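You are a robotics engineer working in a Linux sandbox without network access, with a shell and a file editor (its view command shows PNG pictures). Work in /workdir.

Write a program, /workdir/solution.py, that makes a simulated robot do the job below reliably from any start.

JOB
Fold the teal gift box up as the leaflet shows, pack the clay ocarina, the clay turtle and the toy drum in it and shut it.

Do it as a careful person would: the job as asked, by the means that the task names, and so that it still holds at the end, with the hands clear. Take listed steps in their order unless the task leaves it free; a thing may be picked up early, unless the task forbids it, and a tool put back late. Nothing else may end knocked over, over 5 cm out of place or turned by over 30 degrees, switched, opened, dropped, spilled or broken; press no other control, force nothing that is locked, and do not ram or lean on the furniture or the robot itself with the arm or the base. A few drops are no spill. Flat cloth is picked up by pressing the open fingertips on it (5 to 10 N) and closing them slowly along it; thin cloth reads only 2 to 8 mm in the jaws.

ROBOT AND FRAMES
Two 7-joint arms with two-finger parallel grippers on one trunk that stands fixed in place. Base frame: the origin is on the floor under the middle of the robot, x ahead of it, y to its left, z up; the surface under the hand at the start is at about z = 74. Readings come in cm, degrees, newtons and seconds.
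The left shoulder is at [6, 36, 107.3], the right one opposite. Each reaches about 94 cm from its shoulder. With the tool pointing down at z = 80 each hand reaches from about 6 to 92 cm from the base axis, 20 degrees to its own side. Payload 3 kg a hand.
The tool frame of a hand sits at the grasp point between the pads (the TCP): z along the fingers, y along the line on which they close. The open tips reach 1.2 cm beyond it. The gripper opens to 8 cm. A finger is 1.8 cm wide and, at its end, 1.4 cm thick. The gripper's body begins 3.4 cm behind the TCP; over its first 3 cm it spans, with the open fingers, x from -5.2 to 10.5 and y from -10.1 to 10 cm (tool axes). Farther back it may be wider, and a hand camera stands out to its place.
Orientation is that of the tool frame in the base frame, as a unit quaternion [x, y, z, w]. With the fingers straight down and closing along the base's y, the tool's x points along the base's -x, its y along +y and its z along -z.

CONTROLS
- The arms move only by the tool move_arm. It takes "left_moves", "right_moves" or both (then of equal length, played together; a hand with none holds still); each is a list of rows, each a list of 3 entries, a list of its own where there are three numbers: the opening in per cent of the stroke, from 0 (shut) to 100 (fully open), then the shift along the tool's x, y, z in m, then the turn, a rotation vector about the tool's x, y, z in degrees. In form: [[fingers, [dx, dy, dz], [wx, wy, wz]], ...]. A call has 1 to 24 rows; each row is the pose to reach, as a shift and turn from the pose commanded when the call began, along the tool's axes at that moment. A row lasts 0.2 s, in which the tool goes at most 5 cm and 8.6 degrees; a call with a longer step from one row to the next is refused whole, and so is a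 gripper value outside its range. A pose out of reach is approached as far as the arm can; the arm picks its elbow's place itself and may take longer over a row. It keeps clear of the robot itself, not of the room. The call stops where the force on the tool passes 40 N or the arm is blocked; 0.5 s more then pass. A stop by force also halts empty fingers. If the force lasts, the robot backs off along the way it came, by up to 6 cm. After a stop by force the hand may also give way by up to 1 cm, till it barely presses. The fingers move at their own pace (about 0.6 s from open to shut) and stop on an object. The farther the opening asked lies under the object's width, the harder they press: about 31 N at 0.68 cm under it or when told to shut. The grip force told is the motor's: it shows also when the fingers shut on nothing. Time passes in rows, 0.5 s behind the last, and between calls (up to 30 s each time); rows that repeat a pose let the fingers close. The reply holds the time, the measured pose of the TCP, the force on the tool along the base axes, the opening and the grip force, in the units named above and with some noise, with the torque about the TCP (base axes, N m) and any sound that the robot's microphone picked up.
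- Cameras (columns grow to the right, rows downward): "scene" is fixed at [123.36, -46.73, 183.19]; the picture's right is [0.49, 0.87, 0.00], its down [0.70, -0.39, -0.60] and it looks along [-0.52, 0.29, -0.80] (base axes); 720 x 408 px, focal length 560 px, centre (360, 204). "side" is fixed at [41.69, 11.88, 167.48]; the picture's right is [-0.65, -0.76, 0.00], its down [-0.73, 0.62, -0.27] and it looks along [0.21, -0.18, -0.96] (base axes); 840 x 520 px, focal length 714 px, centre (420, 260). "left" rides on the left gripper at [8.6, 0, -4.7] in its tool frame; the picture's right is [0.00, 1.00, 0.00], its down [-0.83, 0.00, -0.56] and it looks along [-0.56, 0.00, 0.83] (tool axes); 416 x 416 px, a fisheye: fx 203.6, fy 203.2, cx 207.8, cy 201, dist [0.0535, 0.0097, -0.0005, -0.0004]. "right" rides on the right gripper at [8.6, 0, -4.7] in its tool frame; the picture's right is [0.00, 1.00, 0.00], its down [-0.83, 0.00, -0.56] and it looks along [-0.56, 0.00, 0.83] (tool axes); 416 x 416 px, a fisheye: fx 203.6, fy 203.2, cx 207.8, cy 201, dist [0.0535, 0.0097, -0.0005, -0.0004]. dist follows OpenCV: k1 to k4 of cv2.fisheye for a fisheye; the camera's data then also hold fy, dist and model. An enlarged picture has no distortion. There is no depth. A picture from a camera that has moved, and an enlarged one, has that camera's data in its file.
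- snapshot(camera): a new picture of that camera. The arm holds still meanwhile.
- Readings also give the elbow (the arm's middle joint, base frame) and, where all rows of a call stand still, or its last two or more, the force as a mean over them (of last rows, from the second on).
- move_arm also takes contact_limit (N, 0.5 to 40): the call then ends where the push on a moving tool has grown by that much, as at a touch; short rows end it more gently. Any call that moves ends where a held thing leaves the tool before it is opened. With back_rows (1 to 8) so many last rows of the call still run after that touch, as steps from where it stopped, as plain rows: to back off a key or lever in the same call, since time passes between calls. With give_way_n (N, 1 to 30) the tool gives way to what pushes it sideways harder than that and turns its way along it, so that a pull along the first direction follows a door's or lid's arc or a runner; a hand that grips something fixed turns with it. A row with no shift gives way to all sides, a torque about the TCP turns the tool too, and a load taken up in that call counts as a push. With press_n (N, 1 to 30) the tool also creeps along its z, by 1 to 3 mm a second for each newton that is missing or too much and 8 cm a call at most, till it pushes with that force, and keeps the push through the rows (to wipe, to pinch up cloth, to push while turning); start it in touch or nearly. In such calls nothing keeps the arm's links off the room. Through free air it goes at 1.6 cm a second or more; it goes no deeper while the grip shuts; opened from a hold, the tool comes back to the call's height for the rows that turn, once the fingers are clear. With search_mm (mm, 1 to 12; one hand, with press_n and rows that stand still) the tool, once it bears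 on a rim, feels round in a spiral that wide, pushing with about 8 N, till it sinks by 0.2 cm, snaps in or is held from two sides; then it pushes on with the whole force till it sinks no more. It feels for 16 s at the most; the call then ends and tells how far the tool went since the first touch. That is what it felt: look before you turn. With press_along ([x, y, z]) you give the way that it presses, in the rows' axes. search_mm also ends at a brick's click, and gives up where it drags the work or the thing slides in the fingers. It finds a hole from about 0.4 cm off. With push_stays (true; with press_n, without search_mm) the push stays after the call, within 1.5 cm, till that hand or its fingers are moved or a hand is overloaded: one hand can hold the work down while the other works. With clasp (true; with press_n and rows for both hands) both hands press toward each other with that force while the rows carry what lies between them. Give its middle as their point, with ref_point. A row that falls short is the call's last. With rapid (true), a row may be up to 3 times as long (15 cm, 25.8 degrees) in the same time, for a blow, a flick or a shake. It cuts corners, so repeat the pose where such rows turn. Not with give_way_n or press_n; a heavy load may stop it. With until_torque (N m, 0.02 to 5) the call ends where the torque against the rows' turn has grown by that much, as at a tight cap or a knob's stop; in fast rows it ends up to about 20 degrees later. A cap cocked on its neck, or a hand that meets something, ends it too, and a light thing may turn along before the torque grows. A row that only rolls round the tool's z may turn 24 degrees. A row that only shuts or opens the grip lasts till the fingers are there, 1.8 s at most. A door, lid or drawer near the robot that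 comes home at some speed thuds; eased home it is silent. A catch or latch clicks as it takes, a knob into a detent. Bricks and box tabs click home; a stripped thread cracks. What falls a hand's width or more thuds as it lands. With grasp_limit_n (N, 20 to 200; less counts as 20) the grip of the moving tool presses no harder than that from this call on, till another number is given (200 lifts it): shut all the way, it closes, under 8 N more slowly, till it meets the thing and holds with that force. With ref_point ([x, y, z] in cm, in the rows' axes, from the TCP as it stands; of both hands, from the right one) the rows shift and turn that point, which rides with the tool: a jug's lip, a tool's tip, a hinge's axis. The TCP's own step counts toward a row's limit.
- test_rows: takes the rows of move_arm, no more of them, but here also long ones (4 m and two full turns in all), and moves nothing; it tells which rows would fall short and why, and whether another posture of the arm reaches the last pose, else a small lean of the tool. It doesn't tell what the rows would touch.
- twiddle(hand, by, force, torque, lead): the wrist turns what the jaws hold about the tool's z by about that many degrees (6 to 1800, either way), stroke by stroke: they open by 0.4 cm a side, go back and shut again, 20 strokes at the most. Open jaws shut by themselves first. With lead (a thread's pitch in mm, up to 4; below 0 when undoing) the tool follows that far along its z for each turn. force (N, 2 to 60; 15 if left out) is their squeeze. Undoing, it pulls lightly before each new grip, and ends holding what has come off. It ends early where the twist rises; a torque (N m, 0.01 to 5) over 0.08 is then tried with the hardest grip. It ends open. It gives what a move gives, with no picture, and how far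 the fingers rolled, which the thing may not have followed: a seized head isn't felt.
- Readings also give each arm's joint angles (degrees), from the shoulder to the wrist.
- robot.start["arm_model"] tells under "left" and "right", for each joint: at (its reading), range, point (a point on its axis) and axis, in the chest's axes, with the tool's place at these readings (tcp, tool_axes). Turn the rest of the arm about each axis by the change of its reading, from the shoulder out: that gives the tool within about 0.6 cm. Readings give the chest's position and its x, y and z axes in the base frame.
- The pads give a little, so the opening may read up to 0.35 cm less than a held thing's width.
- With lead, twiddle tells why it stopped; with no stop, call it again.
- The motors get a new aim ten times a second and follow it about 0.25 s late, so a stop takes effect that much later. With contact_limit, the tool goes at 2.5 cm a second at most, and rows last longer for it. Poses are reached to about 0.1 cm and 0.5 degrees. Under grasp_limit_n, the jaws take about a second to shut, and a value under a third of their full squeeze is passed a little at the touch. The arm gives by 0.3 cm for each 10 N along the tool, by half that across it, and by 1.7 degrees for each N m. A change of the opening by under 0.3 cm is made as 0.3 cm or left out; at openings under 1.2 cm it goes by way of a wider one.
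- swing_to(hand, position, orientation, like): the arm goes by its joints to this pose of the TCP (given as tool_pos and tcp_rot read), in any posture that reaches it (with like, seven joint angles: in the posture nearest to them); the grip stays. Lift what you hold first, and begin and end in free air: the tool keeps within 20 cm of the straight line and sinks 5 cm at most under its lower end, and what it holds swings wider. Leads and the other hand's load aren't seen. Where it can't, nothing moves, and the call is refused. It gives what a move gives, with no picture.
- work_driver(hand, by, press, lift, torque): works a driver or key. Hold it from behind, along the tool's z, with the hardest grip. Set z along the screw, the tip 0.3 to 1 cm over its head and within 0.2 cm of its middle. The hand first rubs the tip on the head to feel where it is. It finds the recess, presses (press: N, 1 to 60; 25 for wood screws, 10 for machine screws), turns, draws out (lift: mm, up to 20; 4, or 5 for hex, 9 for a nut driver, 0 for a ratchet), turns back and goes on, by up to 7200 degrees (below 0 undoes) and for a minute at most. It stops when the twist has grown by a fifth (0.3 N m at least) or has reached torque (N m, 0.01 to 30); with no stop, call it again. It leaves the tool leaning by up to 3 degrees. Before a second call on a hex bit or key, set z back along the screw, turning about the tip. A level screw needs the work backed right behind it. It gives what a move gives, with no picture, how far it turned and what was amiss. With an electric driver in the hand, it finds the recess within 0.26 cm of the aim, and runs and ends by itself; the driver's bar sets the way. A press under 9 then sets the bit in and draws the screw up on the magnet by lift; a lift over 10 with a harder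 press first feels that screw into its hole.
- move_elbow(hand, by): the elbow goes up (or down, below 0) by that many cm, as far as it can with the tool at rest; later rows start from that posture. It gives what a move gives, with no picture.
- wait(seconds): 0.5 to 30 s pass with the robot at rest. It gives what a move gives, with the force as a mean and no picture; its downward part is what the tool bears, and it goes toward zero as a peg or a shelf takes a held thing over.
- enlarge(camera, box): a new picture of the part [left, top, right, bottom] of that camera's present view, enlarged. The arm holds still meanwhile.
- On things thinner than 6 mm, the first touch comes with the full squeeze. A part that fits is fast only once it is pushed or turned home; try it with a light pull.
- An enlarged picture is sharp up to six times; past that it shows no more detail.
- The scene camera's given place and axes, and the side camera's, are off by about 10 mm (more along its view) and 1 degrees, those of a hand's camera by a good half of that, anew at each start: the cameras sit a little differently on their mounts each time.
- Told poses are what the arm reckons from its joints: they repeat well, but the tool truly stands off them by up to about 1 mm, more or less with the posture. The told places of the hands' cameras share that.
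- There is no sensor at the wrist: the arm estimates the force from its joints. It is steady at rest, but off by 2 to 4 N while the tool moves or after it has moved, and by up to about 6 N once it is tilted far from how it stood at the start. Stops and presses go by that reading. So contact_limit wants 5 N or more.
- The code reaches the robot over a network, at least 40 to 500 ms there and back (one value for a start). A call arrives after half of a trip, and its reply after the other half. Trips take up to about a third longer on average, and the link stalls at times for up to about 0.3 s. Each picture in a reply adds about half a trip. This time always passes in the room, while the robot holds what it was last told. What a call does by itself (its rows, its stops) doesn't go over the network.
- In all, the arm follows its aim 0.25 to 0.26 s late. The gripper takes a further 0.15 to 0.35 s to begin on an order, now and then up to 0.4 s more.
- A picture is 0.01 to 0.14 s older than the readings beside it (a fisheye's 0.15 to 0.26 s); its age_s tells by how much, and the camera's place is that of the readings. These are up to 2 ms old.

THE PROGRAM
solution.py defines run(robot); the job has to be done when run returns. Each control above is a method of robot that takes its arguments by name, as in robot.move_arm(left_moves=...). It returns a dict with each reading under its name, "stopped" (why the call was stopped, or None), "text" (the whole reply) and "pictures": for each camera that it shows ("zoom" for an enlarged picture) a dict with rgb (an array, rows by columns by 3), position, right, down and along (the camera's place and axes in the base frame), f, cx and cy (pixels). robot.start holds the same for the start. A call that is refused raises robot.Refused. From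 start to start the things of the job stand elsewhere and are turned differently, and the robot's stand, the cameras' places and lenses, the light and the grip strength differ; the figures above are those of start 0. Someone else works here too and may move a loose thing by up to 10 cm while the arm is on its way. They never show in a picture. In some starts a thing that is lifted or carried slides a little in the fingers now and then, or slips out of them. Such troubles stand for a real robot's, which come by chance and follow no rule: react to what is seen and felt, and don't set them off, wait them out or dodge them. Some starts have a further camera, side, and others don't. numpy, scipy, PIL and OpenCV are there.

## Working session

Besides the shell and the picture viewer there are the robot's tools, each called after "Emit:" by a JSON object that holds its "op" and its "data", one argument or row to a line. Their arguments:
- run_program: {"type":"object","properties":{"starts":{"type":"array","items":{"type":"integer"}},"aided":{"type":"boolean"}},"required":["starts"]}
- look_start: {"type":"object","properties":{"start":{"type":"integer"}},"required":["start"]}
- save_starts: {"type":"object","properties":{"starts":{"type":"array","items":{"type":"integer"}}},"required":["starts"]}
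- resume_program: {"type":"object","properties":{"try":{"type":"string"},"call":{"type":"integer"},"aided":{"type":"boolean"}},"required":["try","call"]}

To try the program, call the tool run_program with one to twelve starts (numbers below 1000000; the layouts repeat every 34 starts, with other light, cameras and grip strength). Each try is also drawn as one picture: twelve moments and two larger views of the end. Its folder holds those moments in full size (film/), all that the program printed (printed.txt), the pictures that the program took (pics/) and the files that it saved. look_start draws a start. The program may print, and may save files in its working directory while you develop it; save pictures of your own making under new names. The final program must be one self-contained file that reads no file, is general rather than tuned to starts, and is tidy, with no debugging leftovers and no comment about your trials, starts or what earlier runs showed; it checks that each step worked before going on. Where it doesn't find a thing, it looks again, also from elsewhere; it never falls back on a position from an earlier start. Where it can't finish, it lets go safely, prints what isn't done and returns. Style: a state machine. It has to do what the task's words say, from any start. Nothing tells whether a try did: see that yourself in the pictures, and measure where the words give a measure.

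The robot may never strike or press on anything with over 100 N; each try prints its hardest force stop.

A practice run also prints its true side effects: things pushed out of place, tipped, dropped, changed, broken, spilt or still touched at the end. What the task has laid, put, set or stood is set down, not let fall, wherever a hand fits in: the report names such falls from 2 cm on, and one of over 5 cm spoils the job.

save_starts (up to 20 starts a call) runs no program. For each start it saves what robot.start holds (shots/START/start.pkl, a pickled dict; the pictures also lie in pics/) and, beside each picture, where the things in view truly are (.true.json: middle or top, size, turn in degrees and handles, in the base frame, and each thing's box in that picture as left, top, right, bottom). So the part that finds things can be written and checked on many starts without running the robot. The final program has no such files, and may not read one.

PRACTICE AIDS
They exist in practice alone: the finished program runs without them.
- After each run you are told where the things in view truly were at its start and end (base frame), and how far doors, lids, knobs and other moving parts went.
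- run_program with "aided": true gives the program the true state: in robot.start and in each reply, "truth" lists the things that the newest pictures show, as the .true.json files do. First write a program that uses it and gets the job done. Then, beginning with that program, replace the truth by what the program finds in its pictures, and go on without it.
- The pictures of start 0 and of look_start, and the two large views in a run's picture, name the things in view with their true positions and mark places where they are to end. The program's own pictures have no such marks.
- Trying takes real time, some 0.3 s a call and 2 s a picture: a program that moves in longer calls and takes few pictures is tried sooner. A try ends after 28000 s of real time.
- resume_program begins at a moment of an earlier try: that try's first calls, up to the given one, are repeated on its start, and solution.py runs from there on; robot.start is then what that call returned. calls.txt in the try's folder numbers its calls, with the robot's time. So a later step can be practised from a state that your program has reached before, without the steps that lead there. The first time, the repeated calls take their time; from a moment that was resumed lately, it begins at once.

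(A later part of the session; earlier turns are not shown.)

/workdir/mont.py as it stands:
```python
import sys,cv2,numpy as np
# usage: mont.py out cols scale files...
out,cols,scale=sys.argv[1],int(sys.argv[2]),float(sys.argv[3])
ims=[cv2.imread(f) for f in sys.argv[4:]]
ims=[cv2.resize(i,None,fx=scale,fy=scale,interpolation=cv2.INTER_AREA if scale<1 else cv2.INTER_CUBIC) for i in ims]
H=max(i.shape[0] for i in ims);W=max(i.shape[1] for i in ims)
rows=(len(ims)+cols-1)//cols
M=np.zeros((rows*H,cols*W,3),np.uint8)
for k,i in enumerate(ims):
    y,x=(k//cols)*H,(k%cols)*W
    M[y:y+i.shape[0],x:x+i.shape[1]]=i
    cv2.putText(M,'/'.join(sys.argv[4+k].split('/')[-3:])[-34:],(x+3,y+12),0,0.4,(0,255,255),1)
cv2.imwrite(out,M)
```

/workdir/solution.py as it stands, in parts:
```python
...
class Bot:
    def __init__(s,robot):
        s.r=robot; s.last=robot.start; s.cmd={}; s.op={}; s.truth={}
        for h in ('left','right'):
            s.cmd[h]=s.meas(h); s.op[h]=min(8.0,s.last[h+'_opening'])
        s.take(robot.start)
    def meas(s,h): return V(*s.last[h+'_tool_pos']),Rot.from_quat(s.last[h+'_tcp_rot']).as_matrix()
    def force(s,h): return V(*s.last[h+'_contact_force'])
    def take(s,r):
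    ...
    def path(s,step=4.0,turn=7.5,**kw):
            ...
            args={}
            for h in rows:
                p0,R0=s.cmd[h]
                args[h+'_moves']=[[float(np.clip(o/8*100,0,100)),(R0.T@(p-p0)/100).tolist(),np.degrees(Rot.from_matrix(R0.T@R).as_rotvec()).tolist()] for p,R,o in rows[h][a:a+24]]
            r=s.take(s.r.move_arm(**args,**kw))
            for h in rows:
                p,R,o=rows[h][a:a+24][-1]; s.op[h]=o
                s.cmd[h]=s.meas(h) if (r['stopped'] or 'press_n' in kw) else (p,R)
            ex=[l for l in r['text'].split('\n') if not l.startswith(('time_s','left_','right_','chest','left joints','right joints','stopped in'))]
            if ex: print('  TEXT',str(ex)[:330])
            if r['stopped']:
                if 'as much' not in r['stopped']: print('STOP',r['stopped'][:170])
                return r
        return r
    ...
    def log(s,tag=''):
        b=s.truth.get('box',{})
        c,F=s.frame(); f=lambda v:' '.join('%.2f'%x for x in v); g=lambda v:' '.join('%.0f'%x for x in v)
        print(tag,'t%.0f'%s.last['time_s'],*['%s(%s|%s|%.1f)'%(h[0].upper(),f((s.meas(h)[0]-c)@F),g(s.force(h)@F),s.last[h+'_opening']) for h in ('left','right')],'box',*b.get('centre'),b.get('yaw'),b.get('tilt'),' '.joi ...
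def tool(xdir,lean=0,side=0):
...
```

View /workdir/start0/pics/000_scene.png

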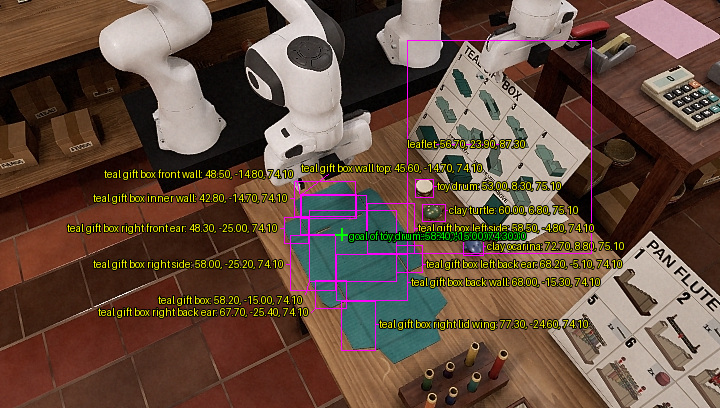

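```bash
cd /workdir && ls runs v dev pics && cat show0.py && python3 show0.py | cut -c1-220 && ls runs/00[3-4]*/pics
```

```text
dev:
e1.py
e2.py
e3.py
e4.py
e5.py
e6.py
e7.py
e8.py
lib0.py
rect.py

pics:

runs:
003_start25
004_start25
005_start25
006_start25
007_start25
008_start25
009_start25
010_start25
011_start25

v:
a.png
b.png
import json,glob,pickle,sys
for s in range(34):
    try: d=pickle.load(open(f'shots/{s}/start.pkl','rb'))
    except Exception as e: print(s,e); continue
    T={}
    for f in glob.glob(f'shots/{s}/pics/*.true.json'):
        for t in json.load(open(f))['things']: T[t['name']]=t
    print(s,list(d['pictures'].keys()), d['left_tool_pos'], d['right_tool_pos'], d['chest position'])
    for n,t in T.items():
        if 'moves' not in t: print('    ',n,t.get('centre',t.get('top')),t['size'],t['yaw'])
0 ['scene', 'right', 'left', 'side'] [56.19, 26.74, 107.27] [58.78, -21.04, 103.2] [-0.02, -0.02, 107.3]
     teal gift box [58.2, -15.0, 74.1] [15.3, 14.3, 0.3] -91.0
     clay ocarina [72.7, 8.8, 75.1] [5.1, 4.5, 2.2] -10.0
     teal gift box inside [58.4, -15.0, 74.3] [12.6, 10.6] -91.0
     clay turtle [60.0, 6.8, 75.1] [5.6, 4.0, 2.2] 84.0
     toy drum [53.0, 8.3, 75.1] [4.2, 4.2, 2.2] 108.0
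     leaflet [56.7, 23.9, 87.3] [42.0, 19.3, 26.5] 1.0
1 ['scene', 'right', 'left', 'side'] [61.02, 24.77, 102.98] [49.03, -28.18, 102.04] [-0.01, 0.01, 107.31]
     teal gift box [67.4, -13.9, 74.1] [15.3, 14.3, 0.3] 68.0
     clay ocarina [76.5, 2.9, 75.1] [5.1, 4.5, 2.2] -22.0
     teal gift box inside [67.3, -13.8, 74.3] [12.6, 10.6] 68.0
     clay turtle [64.3, 7.5, 75.1] [5.6, 4.0, 2.2] 23.0
     toy drum [52.4, 9.5, 75.1] [4.2, 4.2, 2.2] 103.0
     leaflet [60.0, 24.4, 87.3] [42.0, 19.3, 26.5] -2.0
2 ['scene', 'right', 'left', 'side'] [48.09, 28.07, 99.59] [51.05, -13.68, 99.47] [-0.0, 0.0, 107.28]
     teal gift box [59.5, -3.9, 74.1] [15.3, 14.3, 0.3] 91.0
     clay ocarina [64.4, 14.5, 75.1] [5.1, 4.5, 2.2] -19.0
     teal gift box inside [59.3, -3.9, 74.3] [12.6, 10.6] 91.0
     clay turtle [65.9, 21.5, 75.1] [5.6, 4.0, 2.2] 170.0
     toy drum [43.8, 14.4, 75.1] [4.2, 4.2, 2.2] 152.0
     leaflet [59.8, 38.0, 87.3] [42.0, 19.3, 26.5] 5.0
3 ['scene', 'right', 'left', 'side'] [56.35, 34.92, 101.78] [63.93, -15.37, 99.78] [-0.01, -0.01, 107.3]
     teal gift box [55.8, 0.8, 74.1] [15.3, 14.3, 0.3] 71.0
     clay ocarina [68.6, 21.2, 75.1] [5.1, 4.5, 2.2] -109.0
     teal gift box inside [55.6, 0.8, 74.3] [12.6, 10.6] 71.0
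     clay turtle [55.6, 24.5, 75.1] [5.6, 4.0, 2.2] -91.0
     toy drum [45.1, 23.7, 75.1] [4.2, 4.2, 2.2] -163.0
     leaflet [52.6, 39.6, 87.3] [42.0, 19.3, 26.5] 1.0
     flute pipe [90.8, -4.0, 79.5] [1.6, 1.6, 10.0] 0.0
4 ['scene', 'right', 'left', 'side'] [60.71, 12.65, 102.02] [47.16, -20.45, 107.55] [-0.01, 0.01, 107.3]
     teal gift box [68.2, -17.6, 74.1] [15.3, 14.3, 0.3] 110.0
     clay ocarina [81.9, 5.6, 75.1] [5.1, 4.5, 2.2] 27.0
     teal gift box inside [68.0, -17.7, 74.3] [12.6, 10.6] 110.0
     clay turtle [66.3, 3.2, 75.1] [5.6, 4.0, 2.2] 109.0
     toy drum [51.9, 2.4, 75.1] [4.2, 4.2, 2.2] 13.0
     leaflet [63.7, 20.2, 87.3] [42.0, 19.3, 26.5] -1.0
5 ['scene', 'right', 'left', 'side'] [57.2, 24.9, 98.61] [50.14, -18.62, 105.01] [-0.0, 0.0, 107.3]
     teal gift box [57.1, -8.1, 74.1] [15.3, 14.3, 0.3] 101.0
     clay ocarina [66.0, 7.6, 75.1] [5.1, 4.5, 2.2] -22.0
     teal gift box inside [56.9, -8.1, 74.3] [12.6, 10.6] 101.0
     clay turtle [41.1, 6.7, 75.1] [5.6, 4.0, 2.2] 118.0
     toy drum [49.4, 7.4, 75.1] [4.2, 4.2, 2.2] -159.0
     leaflet [53.9, 23.8, 87.3] [42.0, 19.3, 26.5] -4.0
6 ['scene', 'right', 'left', 'side'] [53.32, 30.08, 106.74] [61.43, -13.49, 105.76] [-0.02, -0.01, 107.31]
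     teal gift box [51.8, -1.6, 74.1] [15.3, 14.3, 0.3] -114.0
     clay ocarina [69.7, 21.8, 75.1] [5.1, 4.5, 2.2] -45.0
     teal gift box inside [52.0, -1.7, 74.3] [12.6, 10.6] -114.0
     clay turtle [70.3, 11.7, 75.1] [5.6, 4.0, 2.2] -14.0
     toy drum [61.8, 17.7, 75.1] [4.2, 4.2, 2.2] 70.0
     leaflet [58.5, 37.2, 87.3] [42.0, 19.3, 26.5] 2.0
7 ['scene', 'right', 'left', 'side'] [51.34, 32.08, 107.51] [58.96, -13.31, 105.12] [0.0, -0.01, 107.3]
     teal gift box [64.8, -2.4, 74.1] [15.3, 14.3, 0.3] 94.0
     clay ocarina [75.9, 15.2, 75.1] [5.1, 4.5, 2.2] -32.0
     teal gift box inside [64.6, -2.4, 74.3] [12.6, 10.6] 94.0
     clay turtle [62.1, 17.4, 75.1] [5.6, 4.0, 2.2] 91.0
     toy drum [46.2, 12.8, 75.1] [4.2, 4.2, 2.2] 102.0
     leaflet [61.4, 37.6, 87.3] [42.0, 19.3, 26.5] 0.0
8 ['scene', 'right', 'left', 'side'] [47.84, 26.52, 105.65] [58.1, -20.55, 98.74] [-0.01, -0.0, 107.29]
     teal gift box [62.2, -10.6, 74.1] [15.3, 14.3, 0.3] 80.0
     clay ocarina [73.4, 9.6, 75.1] [5.1, 4.5, 2.2] -92.0
     teal gift box inside [62.0, -10.5, 74.3] [12.6, 10.6] 80.0
     clay turtle [58.0, 13.9, 75.1] [5.6, 4.0, 2.2] -79.0
     toy drum [44.3, 12.0, 75.1] [4.2, 4.2, 2.2] 73.0
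     leaflet [66.1, 29.1, 87.3] [42.0, 19.3, 26.5] 2.0
9 ['scene', 'right', 'left', 'side'] [44.76, 18.71, 101.57] [52.25, -29.84, 97.82] [-0.0, 0.0, 107.3]
     teal gift box [51.4, -10.8, 74.1] [15.3, 14.3, 0.3] 108.0
     clay ocarina [72.5, 4.1, 75.1] [5.1, 4.5, 2.2] 40.0
     teal gift box inside [51.2, -10.9, 74.3] [12.6, 10.6] 108.0
     clay turtle [52.6, 6.5, 75.1] [5.6, 4.0, 2.2] -141.0
     toy drum [40.8, 9.4, 75.1] [4.2, 4.2, 2.2] -163.0
     leaflet [47.4, 25.2, 87.3] [42.0, 19.3, 26.5] 1.0
10 ['scene', 'right', 'left', 'side'] [51.34, 21.07, 100.73] [49.85, -22.1, 103.51] [-0.0, -0.02, 107.3]
     teal gift box [70.1, -15.7, 74.1] [15.3, 14.3, 0.3] 73.0
     clay ocarina [77.9, 4.3, 75.1] [5.1, 4.5, 2.2] 116.0
     teal gift box inside [69.9, -15.7, 74.3] [12.6, 10.6] 73.0
     clay turtle [65.3, 6.4, 75.1] [5.6, 4.0, 2.2] 52.0
     toy drum [57.5, 5.8, 75.1] [4.2, 4.2, 2.2] -80.0
     leaflet [59.5, 23.5, 87.3] [42.0, 19.3, 26.5] -2.0
11 ['scene', 'right', 'left', 'side'] [45.37, 26.15, 108.08] [58.56, -17.62, 107.32] [0.01, 0.01, 107.3]
     teal gift box [63.3, -2.7, 74.1] [15.3, 14.3, 0.3] 84.0
     clay ocarina [84.6, 8.5, 75.1] [5.1, 4.5, 2.2] 11.0
     teal gift box inside [63.1, -2.7, 74.3] [12.6, 10.6] 84.0
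     clay turtle [70.1, 14.5, 75.1] [5.6, 4.0, 2.2] 0.0
     toy drum [48.6, 15.7, 75.1] [4.2, 4.2, 2.2] -156.0
     leaflet [72.9, 32.4, 87.3] [42.0, 19.3, 26.5] 7.0
12 ['scene', 'right', 'left', 'side'] [51.69, 20.4, 103.76] [47.06, -23.59, 98.16] [0.02, -0.0, 107.3]
     teal gift box [67.3, -9.9, 74.1] [15.3, 14.3, 0.3] 112.0
     clay ocarina [76.1, 12.0, 75.1] [5.1, 4.5, 2.2] -167.0
     teal gift box inside [67.1, -9.9, 74.3] [12.6, 10.6] 112.0
     clay turtle [38.9, 10.4, 75.1] [5.6, 4.0, 2.2] -169.0
     toy drum [55.1, 8.5, 75.1] [4.2, 4.2, 2.2] 104.0
     leaflet [53.4, 29.8, 87.3] [42.0, 19.3, 26.5] -1.0
13 ['scene', 'right', 'left', 'side'] [51.03, 13.36, 104.47] [51.53, -21.42, 99.75] [0.01, 0.01, 107.3]
     teal gift box [59.4, -13.5, 74.1] [15.3, 14.3, 0.3] 119.0
     clay ocarina [81.0, 2.2, 75.1] [5.1, 4.5, 2.2] -158.0
     teal gift box inside [59.2, -13.5, 74.3] [12.6, 10.6] 119.0
     clay turtle [57.2, 5.9, 75.1] [5.6, 4.0, 2.2] -14.0
     toy drum [41.5, 2.3, 75.1] [4.2, 4.2, 2.2] -47.0
     leaflet [54.8, 28.2, 87.3] [42.0, 19.3, 26.5] -3.0
14 ['scene', 'right', 'left', 'side'] [61.87, 22.87, 107.21] [48.53, -27.18, 107.47] [0.02, -0.01, 107.3]
     teal gift box [65.2, -20.1, 74.1] [15.3, 14.3, 0.3] 82.0
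     clay ocarina [85.2, -8.9, 75.1] [5.1, 4.5, 2.2] 157.0
     teal gift box inside [65.1, -20.1, 74.3] [12.6, 10.6] 82.0
     clay turtle [74.4, 0.4, 75.1] [5.6, 4.0, 2.2] -6.0
     toy drum [56.7, 1.0, 75.1] [4.2, 4.2, 2.2] -29.0
     leaflet [68.0, 18.8, 87.3] [42.0, 19.3, 26.5] -3.0
15 ['scene', 'right', 'left', 'side'] [48.67, 23.36, 107.15] [52.59, -21.29, 100.78] [0.0, 0.01, 107.3]
     teal gift box [53.0, -5.7, 74.1] [15.3, 14.3, 0.3] -92.0
     clay ocarina [66.3, 11.3, 75.1] [5.1, 4.5, 2.2] 101.0
     teal gift box inside [53.1, -5.7, 74.3] [12.6, 10.6] -92.0
     clay turtle [57.2, 10.2, 75.1] [5.6, 4.0, 2.2] 64.0
     toy drum [46.3, 12.6, 75.1] [4.2, 4.2, 2.2] 154.0
     leaflet [55.0, 27.4, 87.3] [42.0, 19.3, 26.5] 2.0
16 ['scene', 'right', 'left', 'side'] [48.28, 5.45, 100.3] [56.44, -37.68, 100.87] [-0.01, 0.01, 107.32]
     teal gift box [50.6, -23.1, 74.1] [15.3, 14.3, 0.3] 113.0
     clay ocarina [37.1, -7.8, 75.1] [5.1, 4.5, 2.2] -92.0
     teal gift box inside [50.4, -23.1, 74.3] [12.6, 10.6] 113.0
     clay turtle [64.5, 0.2, 75.1] [5.6, 4.0, 2.2] -125.0
     toy drum [72.4, -2.3, 75.1] [4.2, 4.2, 2.2] -1.0
     leaflet [50.8, 18.4, 87.3] [42.0, 19.3, 26.5] -6.0
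17 ['scene', 'right', 'left', 'side'] [50.22, 15.46, 106.1] [63.96, -24.87, 98.0] [-0.02, -0.01, 107.29]
     teal gift box [65.0, -11.4, 74.1] [15.3, 14.3, 0.3] 76.0
     clay ocarina [85.0, 2.6, 75.1] [5.1, 4.5, 2.2] -18.0
     teal gift box inside [64.8, -11.4, 74.3] [12.6, 10.6] 76.0
     clay turtle [64.7, 12.5, 75.1] [5.6, 4.0, 2.2] -13.0
     toy drum [81.8, 11.9, 75.1] [4.2, 4.2, 2.2] -37.0
     leaflet [62.7, 32.7, 87.3] [42.0, 19.3, 26.5] 5.0
18 ['scene', 'right', 'left', 'side'] [57.3, 26.28, 104.61] [52.64, -17.86, 97.43] [-0.0, 0.01, 107.29]
     teal gift box [63.7, -0.5, 74.1] [15.3, 14.3, 0.3] 85.0
     clay ocarina [70.7, 16.2, 75.1] [5.1, 4.5, 2.2] -9.0
     teal gift box inside [63.5, -0.4, 74.3] [12.6, 10.6] 85.0
     clay turtle [79.4, 15.3, 75.1] [5.6, 4.0, 2.2] 151.0
     toy drum [49.4, 17.5, 75.1] [4.2, 4.2, 2.2] 8.0
     leaflet [50.4, 34.3, 87.3] [42.0, 19.3, 26.5] 4.0
19 ['scene', 'right', 'left', 'side'] [62.79, 19.14, 105.76] [50.21, -22.85, 106.26] [0.0, 0.0, 107.29]
     teal gift box [60.6, -15.6, 74.1] [15.3, 14.3, 0.3] 65.0
     clay ocarina [74.8, 1.7, 75.1] [5.1, 4.5, 2.2] 136.0
     teal gift box inside [60.5, -15.6, 74.3] [12.6, 10.6] 65.0
     clay turtle [56.4, 7.9, 75.1] [5.6, 4.0, 2.2] 87.0
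     toy drum [48.9, 7.9, 75.1] [4.2, 4.2, 2.2] -38.0
     leaflet [58.5, 22.9, 87.3] [42.0, 19.3, 26.5] 0.0
20 ['scene', 'right', 'left', 'side'] [59.37, 23.04, 104.09] [58.02, -17.21, 104.91] [0.0, 0.0, 107.29]
     teal gift box [67.9, -8.4, 74.1] [15.3, 14.3, 0.3] 81.0
     clay ocarina [89.1, 12.5, 75.1] [5.1, 4.5, 2.2] 118.0
     teal gift box inside [67.7, -8.4, 74.3] [12.6, 10.6] 81.0
     clay turtle [66.8, 12.0, 75.1] [5.6, 4.0, 2.2] -58.0
     toy drum [51.6, 13.0, 75.1] [4.2, 4.2, 2.2] 153.0
     leaflet [62.4, 29.2, 87.3] [42.0, 19.3, 26.5] -4.0
21 ['scene', 'right', 'left', 'side'] [50.06, 26.55, 103.46] [56.05, -22.36, 103.69] [-0.0, -0.0, 107.3]
     teal gift box [59.7, -3.4, 74.1] [15.3, 14.3, 0.3] 96.0
     clay ocarina [77.4, 12.1, 75.1] [5.1, 4.5, 2.2] -88.0
     teal gift box inside [59.6, -3.5, 74.3] [12.6, 10.6] 96.0
     clay turtle [66.6, 15.2, 75.1] [5.6, 4.0, 2.2] 84.0
     toy drum [46.2, 11.9, 75.1] [4.2, 4.2, 2.2] -163.0
     leaflet [68.9, 33.4, 87.3] [42.0, 19.3, 26.5] -4.0
22 ['scene', 'right', 'left', 'side'] [52.11, 13.35, 101.48] [46.84, -26.05, 103.78] [-0.0, -0.01, 107.29]
     teal gift box [69.8, -14.3, 74.1] [15.3, 14.3, 0.3] 92.0
     clay ocarina [83.7, 5.3, 75.1] [5.1, 4.5, 2.2] 147.0
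     teal gift box inside [69.7, -14.3, 74.3] [12.6, 10.6] 92.0
     clay turtle [61.6, 4.7, 75.1] [5.6, 4.0, 2.2] 1.0
     toy drum [44.4, 2.0, 75.1] [4.2, 4.2, 2.2] 168.0
     leaflet [55.9, 23.6, 87.3] [42.0, 19.3, 26.5] -2.0
23 ['scene', 'right', 'left', 'side'] [44.7, 18.98, 99.42] [50.62, -28.33, 102.67] [-0.02, 0.01, 107.31]
     teal gift box [60.0, -13.6, 74.1] [15.3, 14.3, 0.3] 121.0
     clay ocarina [81.3, 0.6, 75.1] [5.1, 4.5, 2.2] -41.0
     teal gift box inside [59.8, -13.7, 74.3] [12.6, 10.6] 121.0
     clay turtle [63.1, 11.8, 75.1] [5.6, 4.0, 2.2] -59.0
     toy drum [40.8, 0.9, 75.1] [4.2, 4.2, 2.2] -107.0
     leaflet [55.4, 28.1, 87.3] [42.0, 19.3, 26.5] -4.0
24 ['scene', 'right', 'left', 'side'] [53.04, 33.09, 105.96] [59.34, -14.7, 107.89] [0.01, 0.0, 107.31]
     teal gift box [55.5, -0.3, 74.1] [15.3, 14.3, 0.3] -121.0
     clay ocarina [59.2, 21.1, 75.1] [5.1, 4.5, 2.2] -24.0
     teal gift box inside [55.6, -0.4, 74.3] [12.6, 10.6] -121.0
     clay turtle [67.2, 21.3, 75.1] [5.6, 4.0, 2.2] -17.0
     toy drum [49.6, 23.4, 75.1] [4.2, 4.2, 2.2] 70.0
     leaflet [53.0, 39.5, 87.3] [42.0, 19.3, 26.5] -3.0
25 ['scene', 'right', 'left', 'side'] [50.45, 18.4, 106.35] [53.92, -26.58, 106.01] [-0.0, -0.02, 107.29]
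     teal gift box [46.8, -8.3, 74.1] [15.3, 14.3, 0.3] -80.0
     clay ocarina [81.4, 6.2, 75.1] [5.1, 4.5, 2.2] -26.0
     teal gift box inside [47.0, -8.3, 74.3] [12.6, 10.6] -80.0
     clay turtle [67.4, 13.1, 75.1] [5.6, 4.0, 2.2] -11.0
     toy drum [41.9, 10.4, 75.1] [4.2, 4.2, 2.2] 178.0
     leaflet [59.0, 32.2, 87.3] [42.0, 19.3, 26.5] 1.0
26 ['scene', 'right', 'left', 'side'] [45.11, 26.51, 97.8] [60.92, -14.96, 106.94] [0.0, 0.01, 107.29]
     teal gift box [69.2, -2.0, 74.1] [15.3, 14.3, 0.3] 93.0
     clay ocarina [89.9, 13.2, 75.1] [5.1, 4.5, 2.2] 107.0
     teal gift box inside [69.0, -2.0, 74.3] [12.6, 10.6] 93.0
     clay turtle [64.6, 16.7, 75.1] [5.6, 4.0, 2.2] 131.0
     toy drum [56.0, 17.5, 75.1] [4.2, 4.2, 2.2] -102.0
     leaflet [65.0, 32.3, 87.3] [42.0, 19.3, 26.5] 0.0
27 ['scene', 'right', 'left', 'side'] [52.98, 14.58, 102.6] [43.52, -28.67, 104.19] [0.0, 0.01, 107.3]
     teal gift box [56.4, -21.0, 74.1] [15.3, 14.3, 0.3] -93.0
     clay ocarina [74.5, -1.1, 75.1] [5.1, 4.5, 2.2] -73.0
     teal gift box inside [56.5, -21.1, 74.3] [12.6, 10.6] -93.0
     clay turtle [60.9, 2.7, 75.1] [5.6, 4.0, 2.2] 28.0
     toy drum [50.7, 5.1, 75.1] [4.2, 4.2, 2.2] 118.0
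     leaflet [56.3, 19.8, 87.3] [42.0, 19.3, 26.5] 0.0
28 ['scene', 'right', 'left', 'side'] [45.99, 28.39, 107.87] [47.52, -20.17, 105.68] [0.0, 0.0, 107.32]
     teal gift box [51.3, -6.4, 74.1] [15.3, 14.3, 0.3] 100.0
     clay ocarina [70.5, 10.4, 75.1] [5.1, 4.5, 2.2] 43.0
     teal gift box inside [51.2, -6.4, 74.3] [12.6, 10.6] 100.0
     clay turtle [57.8, 12.5, 75.1] [5.6, 4.0, 2.2] -5.0
     toy drum [43.2, 11.3, 75.1] [4.2, 4.2, 2.2] 152.0
     leaflet [58.2, 30.3, 87.3] [42.0, 19.3, 26.5] 0.0
29 ['scene', 'right', 'left', 'side'] [48.54, 23.2, 100.14] [57.53, -18.93, 105.55] [-0.01, 0.02, 107.29]
     teal gift box [66.9, -12.9, 74.1] [15.3, 14.3, 0.3] 76.0
     clay ocarina [82.5, 3.9, 75.1] [5.1, 4.5, 2.2] 82.0
     teal gift box inside [66.8, -12.9, 74.3] [12.6, 10.6] 76.0
     clay turtle [69.6, 12.2, 75.1] [5.6, 4.0, 2.2] -90.0
     toy drum [57.7, 10.0, 75.1] [4.2, 4.2, 2.2] -87.0
     leaflet [66.9, 27.7, 87.3] [42.0, 19.3, 26.5] 1.0
30 ['scene', 'right', 'left', 'side'] [53.27, 16.3, 100.22] [55.72, -31.44, 98.14] [0.01, -0.01, 107.29]
     teal gift box [58.0, -14.1, 74.1] [15.3, 14.3, 0.3] 62.0
     clay ocarina [75.4, -2.7, 75.1] [5.1, 4.5, 2.2] -58.0
     teal gift box inside [57.9, -14.1, 74.3] [12.6, 10.6] 62.0
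     clay turtle [61.0, 5.4, 75.1] [5.6, 4.0, 2.2] -116.0
     toy drum [52.5, 7.6, 75.1] [4.2, 4.2, 2.2] 180.0
     leaflet [62.3, 24.2, 87.3] [42.0, 19.3, 26.5] -4.0
31 ['scene', 'right', 'left', 'side'] [57.96, 21.1, 100.7] [56.55, -27.7, 102.97] [-0.01, -0.0, 107.29]
     teal gift box [62.8, -20.4, 74.1] [15.3, 14.3, 0.3] 65.0
     clay ocarina [61.3, 0.1, 75.1] [5.1, 4.5, 2.2] 56.0
     teal gift box inside [62.6, -20.3, 74.3] [12.6, 10.6] 65.0
     clay turtle [80.0, 6.8, 75.1] [5.6, 4.0, 2.2] 36.0
     toy drum [70.8, 5.7, 75.1] [4.2, 4.2, 2.2] -16.0
     leaflet [61.0, 25.0, 87.3] [42.0, 19.3, 26.5] 1.0
32 ['scene', 'right', 'left', 'side'] [58.84, 22.69, 106.71] [59.48, -29.77, 103.7] [-0.0, 0.0, 107.29]
     teal gift box [62.4, -11.9, 74.1] [15.3, 14.3, 0.3] 68.0
     clay ocarina [53.5, 12.7, 75.1] [5.1, 4.5, 2.2] -72.0
     teal gift box inside [62.2, -11.8, 74.3] [12.6, 10.6] 68.0
     clay turtle [72.9, 5.3, 75.1] [5.6, 4.0, 2.2] -174.0
     toy drum [60.9, 13.1, 75.1] [4.2, 4.2, 2.2] -83.0
     leaflet [60.5, 28.2, 87.3] [42.0, 19.3, 26.5] 2.0
33 ['scene', 'right', 'left', 'side'] [55.21, 24.85, 104.9] [57.92, -21.58, 98.99] [0.02, 0.0, 107.29]
     teal gift box [61.6, -11.3, 74.1] [15.3, 14.3, 0.3] 101.0
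     clay ocarina [84.2, 8.9, 75.1] [5.1, 4.5, 2.2] -1.0
     teal gift box inside [61.5, -11.4, 74.3] [12.6, 10.6] 101.0
     clay turtle [69.8, 7.9, 75.1] [5.6, 4.0, 2.2] -84.0
     toy drum [61.7, 6.6, 75.1] [4.2, 4.2, 2.2] -178.0
     leaflet [68.6, 23.1, 87.3] [42.0, 19.3, 26.5] 2.0
runs/003_start25/pics:
000_left.json
000_left.png
000_right.json
000_right.png
000_scene.json
000_scene.png
000_side.json
000_side.png
002_scene.json
002_scene.png
003_zoom.json
003_zoom.png
004_zoom.json
004_zoom.png
005_zoom.json
005_zoom.png
006_zoom.json
006_zoom.png
007_zoom.json
007_zoom.png
008_zoom.json
008_zoom.png
009_zoom.json
009_zoom.png

runs/004_start25/pics:
000_left.json
000_left.png
000_right.json
000_right.png
000_scene.json
000_scene.png
000_side.json
000_side.png
003_right.json
003_right.png
004_zoom.json
004_zoom.png
007_right.json
007_right.png
008_zoom.json
008_zoom.png
009_zoom.json
009_zoom.png
010_zoom.json
010_zoom.png
012_right.json
012_right.png
013_zoom.json
013_zoom.png
016_right.json
016_right.png
017_zoom.json
017_zoom.png
019_zoom.json
019_zoom.png
020_zoom.json
020_zoom.png
023_zoom.json
023_zoom.png
024_zoom.json
024_zoom.png
026_zoom.json
026_zoom.png
027_zoom.json
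027_zoom.png
```

```bash
cd /workdir && python3 mont.py v/a.png 3 0.8 runs/003_start25/pics/00[3-9]_zoom.png && python3 mont.py v/b.png 4 0.62 shots/{1,4,9,16,20,23,26,31,24,27,30,13}/pics/000_scene.png
```

```text
(no output)
```

View /workdir/v/a.png

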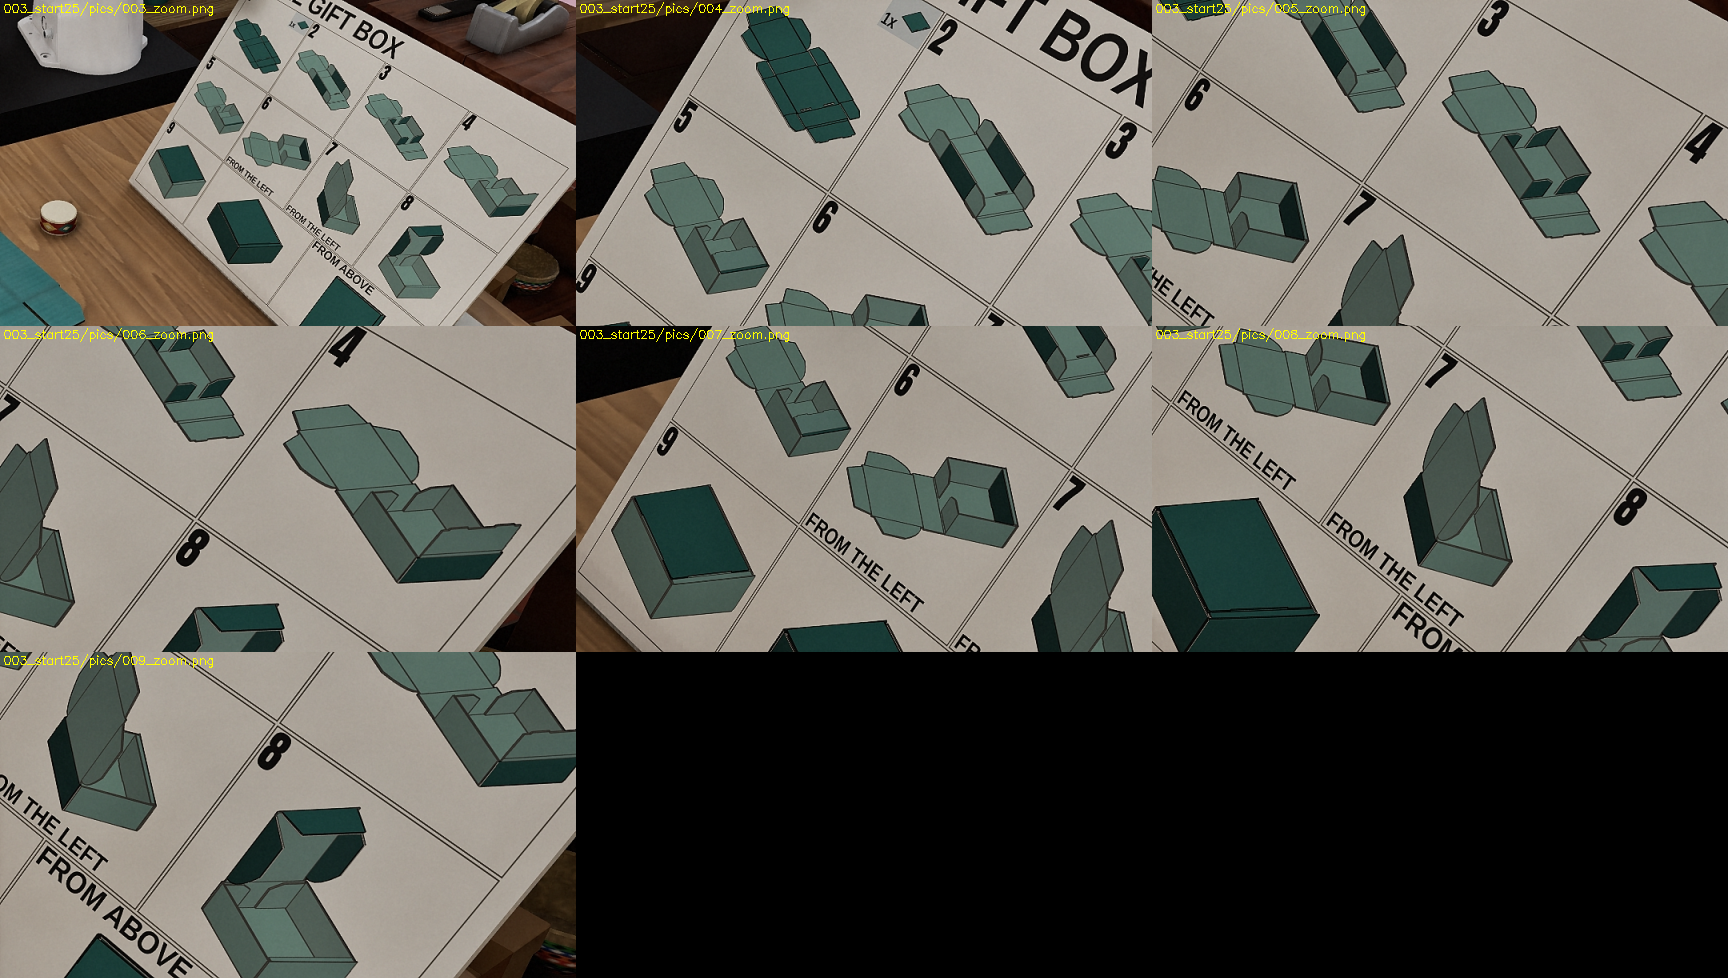

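View /workdir/v/b.png

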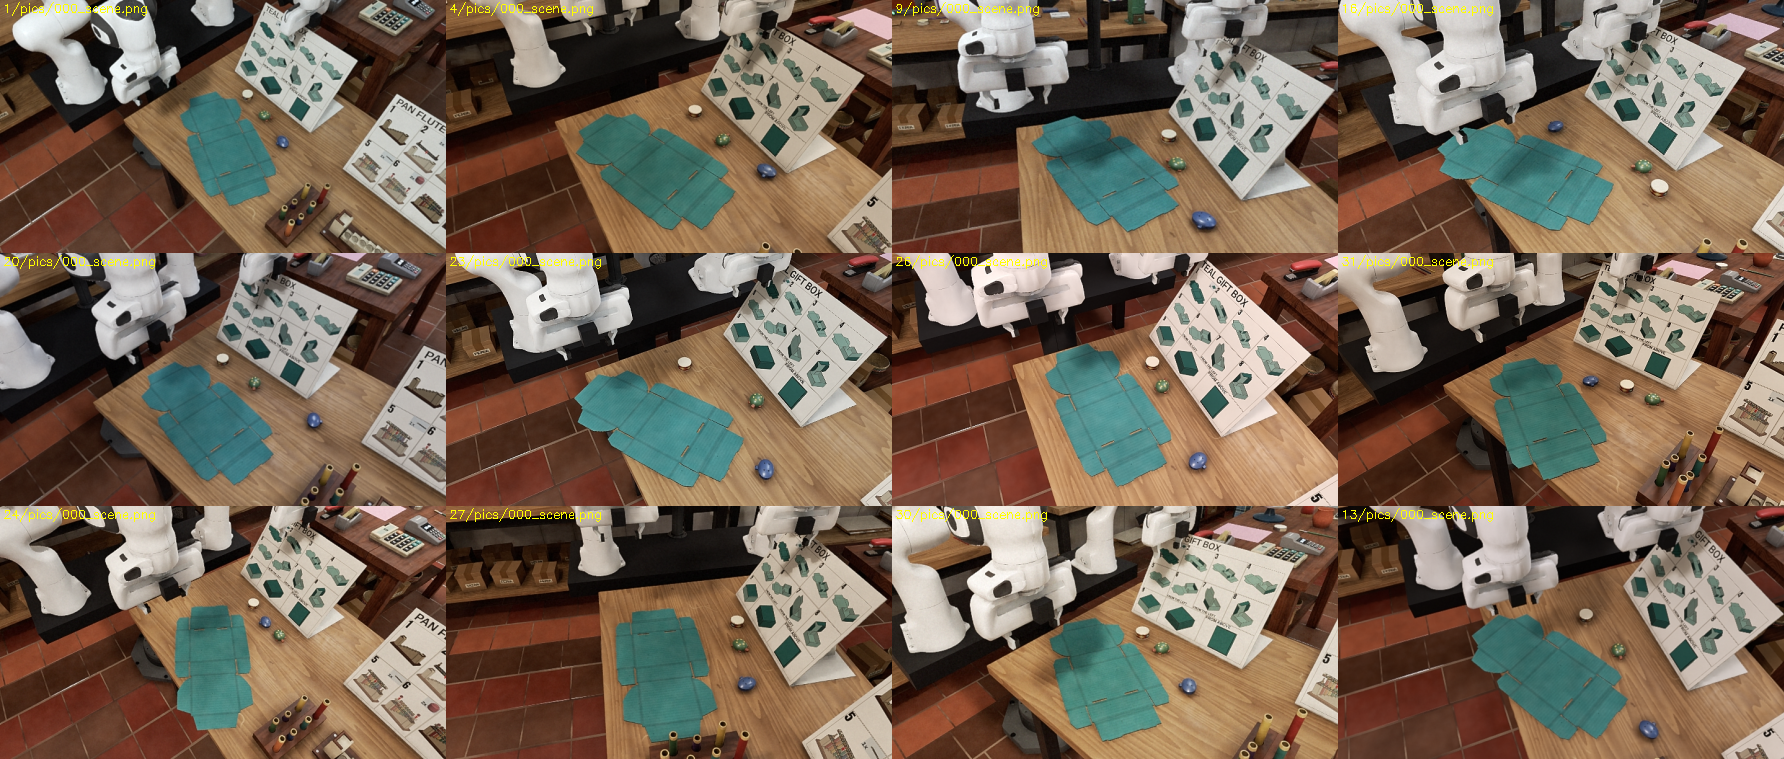

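```bash
cd /workdir && python3 - <<'E'
import json
d=json.load(open('shots/2/pics/000_scene.true.json'))
for t in d['things']: print(t)
E
cat > dev/lib1.py <<'E'
import numpy as np, json, cv2
from scipy.spatial.transform import Rotation as Rot
np.set_printoptions(precision=2, suppress=True, linewidth=200)
def rz(a): return Rot.from_euler('z',a,degrees=True).as_matrix()
def V(*a): return np.array(a,float)
def sind(a): return np.sin(np.radians(a))
def cosd(a): return np.cos(np.radians(a))
LOG=open('log.txt','w',buffering=1)
def print(*a): LOG.write(' '.join(str(x) for x in a)+'\n')
HANDS=('left','right'); SG={'left':1,'right':-1}
class Bot:
    """experiment helper; work frame (U to the robot's left, Y to the lid, Z up)"""
    def __init__(s,robot):
        s.r=robot; s.last=robot.start; s.cmd={}; s.op={}; s.truth={}; s.cams=dict(robot.start.get('pictures') or {})
        for h in HANDS:
            s.cmd[h]=s.meas(h); s.op[h]=min(8.0,s.last[h+'_opening'])
        s.take(robot.start)
        if 'scene' not in s.cams or 'box' not in s.truth: s.cams['scene']=s.snap('scene')
        s.frame()
    def meas(s,h): return V(*s.last[h+'_tool_pos']),Rot.from_quat(s.last[h+'_tcp_rot']).as_matrix()
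    def force(s,h): return V(*s.last[h+'_contact_force'])
    def take(s,r):
        if 'left_tool_pos' in r: s.last=r
        s.fresh=set()
        for t in r.get('truth',[]):
            n=t['name'].replace('teal gift box ','').replace('teal gift ',''); s.truth[n]=t; s.fresh.add(n)
        return r
    def angles(s): return {n:t['now'] for n,t in s.truth.items() if 'now' in t and n in s.fresh and abs(t['now'])>0.5}
    def snap(s,c): return s.take(s.r.snapshot(camera=c))['pictures'][c]
    def zoom(s,c,box): return s.take(s.r.enlarge(camera=c,box=[int(round(b)) for b in box]))['pictures']['zoom']
    def zoom_at(s,c,p,size):
        if c not in s.cams: s.cams[c]=s.snap(c)
        cam=s.cams[c]; d=s.W(*p)-cam['position']; z=d@cam['along']
        u=cam['cx']+cam['f']*(d@cam['right'])/z; v=cam['cy']+cam['f']*(d@cam['down'])/z
        H,W=cam['rgb'].shape[:2]; hw=size/2*cam['f']/z; hh=hw*H/W
        u=np.clip(u,hw,W-hw); v=np.clip(v,hh,H-hh)
        return s.zoom(c,[u-hw,v-hh,u+hw,v+hh])
    def frame(s):
        b=s.truth['box']; F=rz(b['yaw'])
        if F[1,0]<0: F[:,0]*=-1
        s.c,s.F=V(b['centre'][0],b['centre'][1],74.0),F
    def W(s,*p): return s.c+s.F@V(*p)
    def R(s,head,lu=0,ly=0):
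        """tool x toward heading `head` (0=+U, 90=+Y); top of the hand leans by lu toward +U and ly toward +Y"""
        T=Rot.from_rotvec(np.radians([-ly,lu,0])).as_matrix()
        x=s.F@T@V(cosd(head),sind(head),0); z=s.F@T@V(0,0,-1)
        return np.c_[x,np.cross(z,x),z]
    def P(s,p,head,lu=0,ly=0,o=0,off=(0,0)):
        """pose whose tip plane point (offset `off` = (dU,dY) from the middle, riding with the lean) is at p"""
        R=s.R(head,lu,ly); T=Rot.from_rotvec(np.radians([-ly,lu,0])).as_matrix()
        return (s.W(*p)-s.F@T@V(off[0],off[1],-1.25),R,o)
    def tip(s,h):
        p,R=s.meas(h); return (p+R[:,2]*1.25-s.c)@s.F
    def path(s,step=4.0,turn=7.5,**kw):
        ways={h:kw.pop(h) for h in HANDS if h in kw}
        n=len(next(iter(ways.values())))
        rows={h:[] for h in ways}; cur={h:(s.cmd[h][0],s.cmd[h][1],s.op[h]) for h in ways}
        for i in range(n):
            k=1; tg={}
            for h in ways:
                w=ways[h][i]; w=[c if x is None else x for x,c in zip(list(w)+[None]*(3-len(w)),cur[h])]
                tg[h]=(V(*w[0]),w[1],w[2])
                k=max(k,int(np.ceil(np.linalg.norm(tg[h][0]-cur[h][0])/step-1e-6)),int(np.ceil(np.degrees(Rot.from_matrix(cur[h][1].T@tg[h][1]).magnitude())/turn-1e-6)))
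            for h in ways:
                rv=Rot.from_matrix(cur[h][1].T@tg[h][1]).as_rotvec()
                for j in range(1,k+1):
                    t=j/k
                    rows[h].append((cur[h][0]+(tg[h][0]-cur[h][0])*t,cur[h][1]@Rot.from_rotvec(rv*t).as_matrix(),cur[h][2]+(tg[h][2]-cur[h][2])*t))
                cur[h]=tg[h]
        N=len(next(iter(rows.values())))
        for a in range(0,N,24):
            args={}
            for h in rows:
                p0,R0=s.cmd[h]
                args[h+'_moves']=[[float(np.clip(o/8*100,0,100)),(R0.T@(p-p0)/100).tolist(),np.degrees(Rot.from_matrix(R0.T@R).as_rotvec()).tolist()] for p,R,o in rows[h][a:a+24]]
            r=s.take(s.r.move_arm(**args,**kw))
            for h in rows:
                p,R,o=rows[h][a:a+24][-1]; s.op[h]=o
                s.cmd[h]=s.meas(h) if (r['stopped'] or 'press_n' in kw) else (p,R)
                e=np.linalg.norm(s.meas(h)[0]-s.cmd[h][0])
                if e>0.6: print('  SHORT',h,'%.2f'%e)
            ex=[l for l in r['text'].split('\n') if not l.startswith(('time_s','left_','right_','chest','left joints','right joints','stopped in','stops so far')) and l.strip()]
            if ex and not r['stopped'] and 'press_n' not in kw: print('  TEXT',str(ex)[:260])
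            if r['stopped']:
                if 'as much' not in r['stopped']: print('STOP',r['stopped'][:170])
                return r
        return r
    def go(s,h,*poses,**kw): return s.path(**{h:list(poses)},**kw)
    def both(s,fn,params,**kw): return s.path(**{h:[fn(SG[h],a) for a in params] for h in HANDS},**kw)
    def up(s,h,d,o=None): return (s.cmd[h][0]+V(0,0,d),None,o)
    def press(s,h,n,stay=True):
        return s.path(**{h:[(None,)]*4},press_n=n,push_stays=stay,press_along=(s.cmd[h][1].T@V(0,0,-1)).tolist())
    def log(s,tag=''):
        b=s.truth.get('box',{})
        f=lambda v:' '.join('%.2f'%x for x in v); g=lambda v:' '.join('%.0f'%x for x in v)
        print(tag,'t%.0f'%s.last['time_s'],*['%s(%s|%s|%.1f)'%(h[0].upper(),f(s.tip(h)),g(s.force(h)@s.F),s.last[h+'_opening']) for h in HANDS],'box',*b.get('centre'),b.get('yaw'),b.get('tilt',''),' '.join('%s=%.0f'%(''.join(w[0] for w in n.split()),a) for n,a in sorted(s.angles().items())))
E
cat > dev/f1.py <<'E'
def run(robot):
    B=Bot(robot); P=B.P
    B.log('start')
    # slide test
    B.path(left=[B.up('left',4),P((20,0,20),90)],right=[B.up('right',4),P((0,0,15),90,o=8)])
    B.go('right',P((0,0,1),90,o=8)); B.go('right',P((0,0,-0.5),90,o=8),contact_limit=5,step=0.3); B.log('touch')
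    B.press('right',8,False); B.log('pressed')
    p,R=B.cmd['right']
    B.path(right=[(p+V(-3,-3,0),rz(-1)@R,8)],step=0.5,press_n=8); B.log('slid')
    B.go('right',B.up('right',3)); B.frame(); B.log('up')
    def S(s,u,z,head=90,lean=0,off=1.25): return P((s*u,0,z),90+s*(head-90),s*lean,0,0,(-s*off,0))
    B.both(lambda s,a:S(s,*a),[(13.5,6),(13.5,0.7)])
    z0={}
    for h in HANDS:
        B.go(h,S(SG[h],13.5,-1),contact_limit=5,step=0.3); z0[SG[h]]=B.tip(h)[2]; B.log('table')
    B.both(lambda s,a:S(s,a,z0[s]+0.03),[13.0,12.75]); B.log('at')
    B.both(lambda s,a:S(s,a,z0[s]+0.03),[12.55]); B.log('squeeze')
    def A(s,a):
        r=np.interp(a,[0,30,70],[4.9,4.85,4.5])
        return S(s,7.65+r*cosd(a)+0.15*sind(a),0.15+r*sind(a)-0.15*cosd(a)+z0[s]+0.03)
    for a0,a1 in ((0,15),(15,30),(30,54)):
        B.both(A,np.arange(a0+3,a1+1,3)); B.log('a%d'%a1)
    B.zoom_at('scene',(0,0,3),45)
    B.both(lambda s,a:S(s,*a),[(10.5,2.8),(10.5,2.8,45,0,1.4),(10.5,2.8,0,8,0.9)]); B.log('turned')
    def C(s,a):
        r=np.interp(a,[50,90,150],[3.6,3.2,2.6])
        return S(s,7.65+r*cosd(a)+0.15*sind(a),0.15+r*sind(a)-0.15*cosd(a),0,8,np.interp(a,[130,170],[0.9,0.7]))
    B.both(C,np.arange(60,91,5)); B.log('c90')
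    for top in (130,150,160,170,178):
        B.both(C,np.linspace(90,top,12)); B.log('c%d'%top)
        if top in (150,170): B.zoom_at('scene',(0,0,3),45)
        B.both(C,np.linspace(top,60,16)); B.log('back')
        B.both(C,np.linspace(60,90,4))
    B.both(lambda s,a:S(s,*a),[(11,4,0,8,0.9),(14,15,0,8,0.9)]); B.log('end'); B.zoom_at('scene',(0,0,3),45)
E
cat dev/lib1.py dev/f1.py > solution.py
```

```text
{'name': 'teal gift box', 'centre': [59.5, -3.9, 74.1], 'size': [15.3, 14.3, 0.3], 'yaw': 91.0, 'tilt': 0, 'foot_top_z': [74.0, 74.3], 'box': [287, 219, 406, 321]}
{'name': 'clay ocarina', 'centre': [64.4, 14.5, 75.1], 'size': [5.1, 4.5, 2.2], 'yaw': -19.0, 'tilt': 0, 'foot_top_z': [74.0, 76.2], 'box': [425, 208, 450, 232]}
{'name': 'teal gift box inside', 'top': [59.3, -3.9, 74.3], 'size': [12.6, 10.6], 'yaw': 91.0}
{'name': 'clay turtle', 'centre': [65.9, 21.5, 75.1], 'size': [5.6, 4.0, 2.2], 'yaw': 170.0, 'tilt': 0, 'foot_top_z': [74.0, 76.2], 'box': [454, 195, 481, 219]}
{'name': 'toy drum', 'centre': [43.8, 14.4, 75.1], 'size': [4.2, 4.2, 2.2], 'yaw': 152.0, 'tilt': 0, 'foot_top_z': [74.0, 76.2], 'box': [349, 153, 370, 174]}
{'name': 'leaflet', 'centre': [59.8, 38.0, 87.3], 'size': [42.0, 19.3, 26.5], 'yaw': 5.0, 'tilt': 0, 'foot_top_z': [74.0, 100.5], 'box': [386, 1, 653, 227]}
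{'name': 'teal gift box left back ear', 'centre': [50.0, -14.4, 74.1], 'handles': [[47.8, -13.4, 74.1]], 'moves': 'turns', 'axis': [-0.03, 1.0, 0.0], 'pivot': [52.9, -14.4, 74.1], 'now': 0.0, 'shut_open': [90.0, 0.0], 'box': [250, 251, 287, 287]}
{'name': 'teal gift box left side', 'centre': [59.7, -14.1, 74.1], 'moves': 'turns', 'axis': [-1.0, -0.03, 0.0], 'pivot': [59.7, -11.6, 74.1], 'now': -0.0, 'shut_open': [90.0, 0.0], 'box': [265, 269, 342, 340]}
{'name': 'teal gift box back wall', 'centre': [49.7, -4.2, 74.1], 'moves': 'turns', 'axis': [-0.03, 1.0, 0.0], 'pivot': [52.3, -4.1, 74.1], 'now': -0.0, 'shut_open': [90.0, 0.0], 'box': [268, 204, 348, 268]}
{'name': 'teal gift box left lid wing', 'centre': [40.5, -13.5, 74.1], 'handles': [[39.3, -15.1, 74.1]], 'moves': 'turns', 'axis': [-1.0, -0.03, 0.0], 'pivot': [40.7, -11.6, 74.1], 'now': 0.0, 'shut_open': [90.0, 0.0], 'box': [215, 213, 268, 252]}
{'name': 'teal gift box lid', 'centre': [40.5, -4.4, 74.1], 'moves': 'turns', 'axis': [-0.03, 1.0, 0.0], 'pivot': [47.2, -4.2, 74.1], 'now': 0.0, 'shut_open': [90.0, 0.0], 'box': [226, 171, 328, 250]}
{'name': 'teal gift box left front ear', 'centre': [69.5, -13.9, 74.1], 'handles': [[71.7, -12.8, 74.1]], 'moves': 'turns', 'axis': [0.03, -1.0, 0.0], 'pivot': [66.5, -14.0, 74.1], 'now': -0.0, 'shut_open': [90.0, 0.0], 'box': [321, 320, 367, 360]}
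{'name': 'teal gift box right back ear', 'centre': [49.5, 6.0, 74.1], 'handles': [[47.3, 5.5, 74.1]], 'moves': 'turns', 'axis': [-0.03, 1.0, 0.0], 'pivot': [52.4, 6.2, 74.1], 'now': 0.0, 'shut_open': [90.0, 0.0], 'box': [330, 192, 367, 219]}
{'name': 'teal gift box front wall', 'centre': [69.2, -3.7, 74.1], 'moves': 'turns', 'axis': [0.03, -1.0, 0.0], 'pivot': [66.6, -3.7, 74.1], 'now': -0.0, 'shut_open': [90.0, 0.0], 'box': [344, 263, 429, 341]}
{'name': 'teal gift box lid flap', 'centre': [31.8, -4.6, 74.1], 'handles': [[30.4, -4.7, 74.1]], 'moves': 'turns', 'axis': [-0.03, 1.0, 0.0], 'pivot': [33.9, -4.6, 74.1], 'now': 0.0, 'shut_open': [90.0, 0.0], 'box': [223, 167, 281, 209]}
{'name': 'teal gift box right lid wing', 'centre': [40.0, 4.7, 74.1], 'handles': [[38.8, 6.3, 74.1]], 'moves': 'turns', 'axis': [1.0, 0.03, 0.0], 'pivot': [40.3, 2.8, 74.1], 'now': 0.0, 'shut_open': [90.0, 0.0], 'box': [286, 165, 330, 204]}
```

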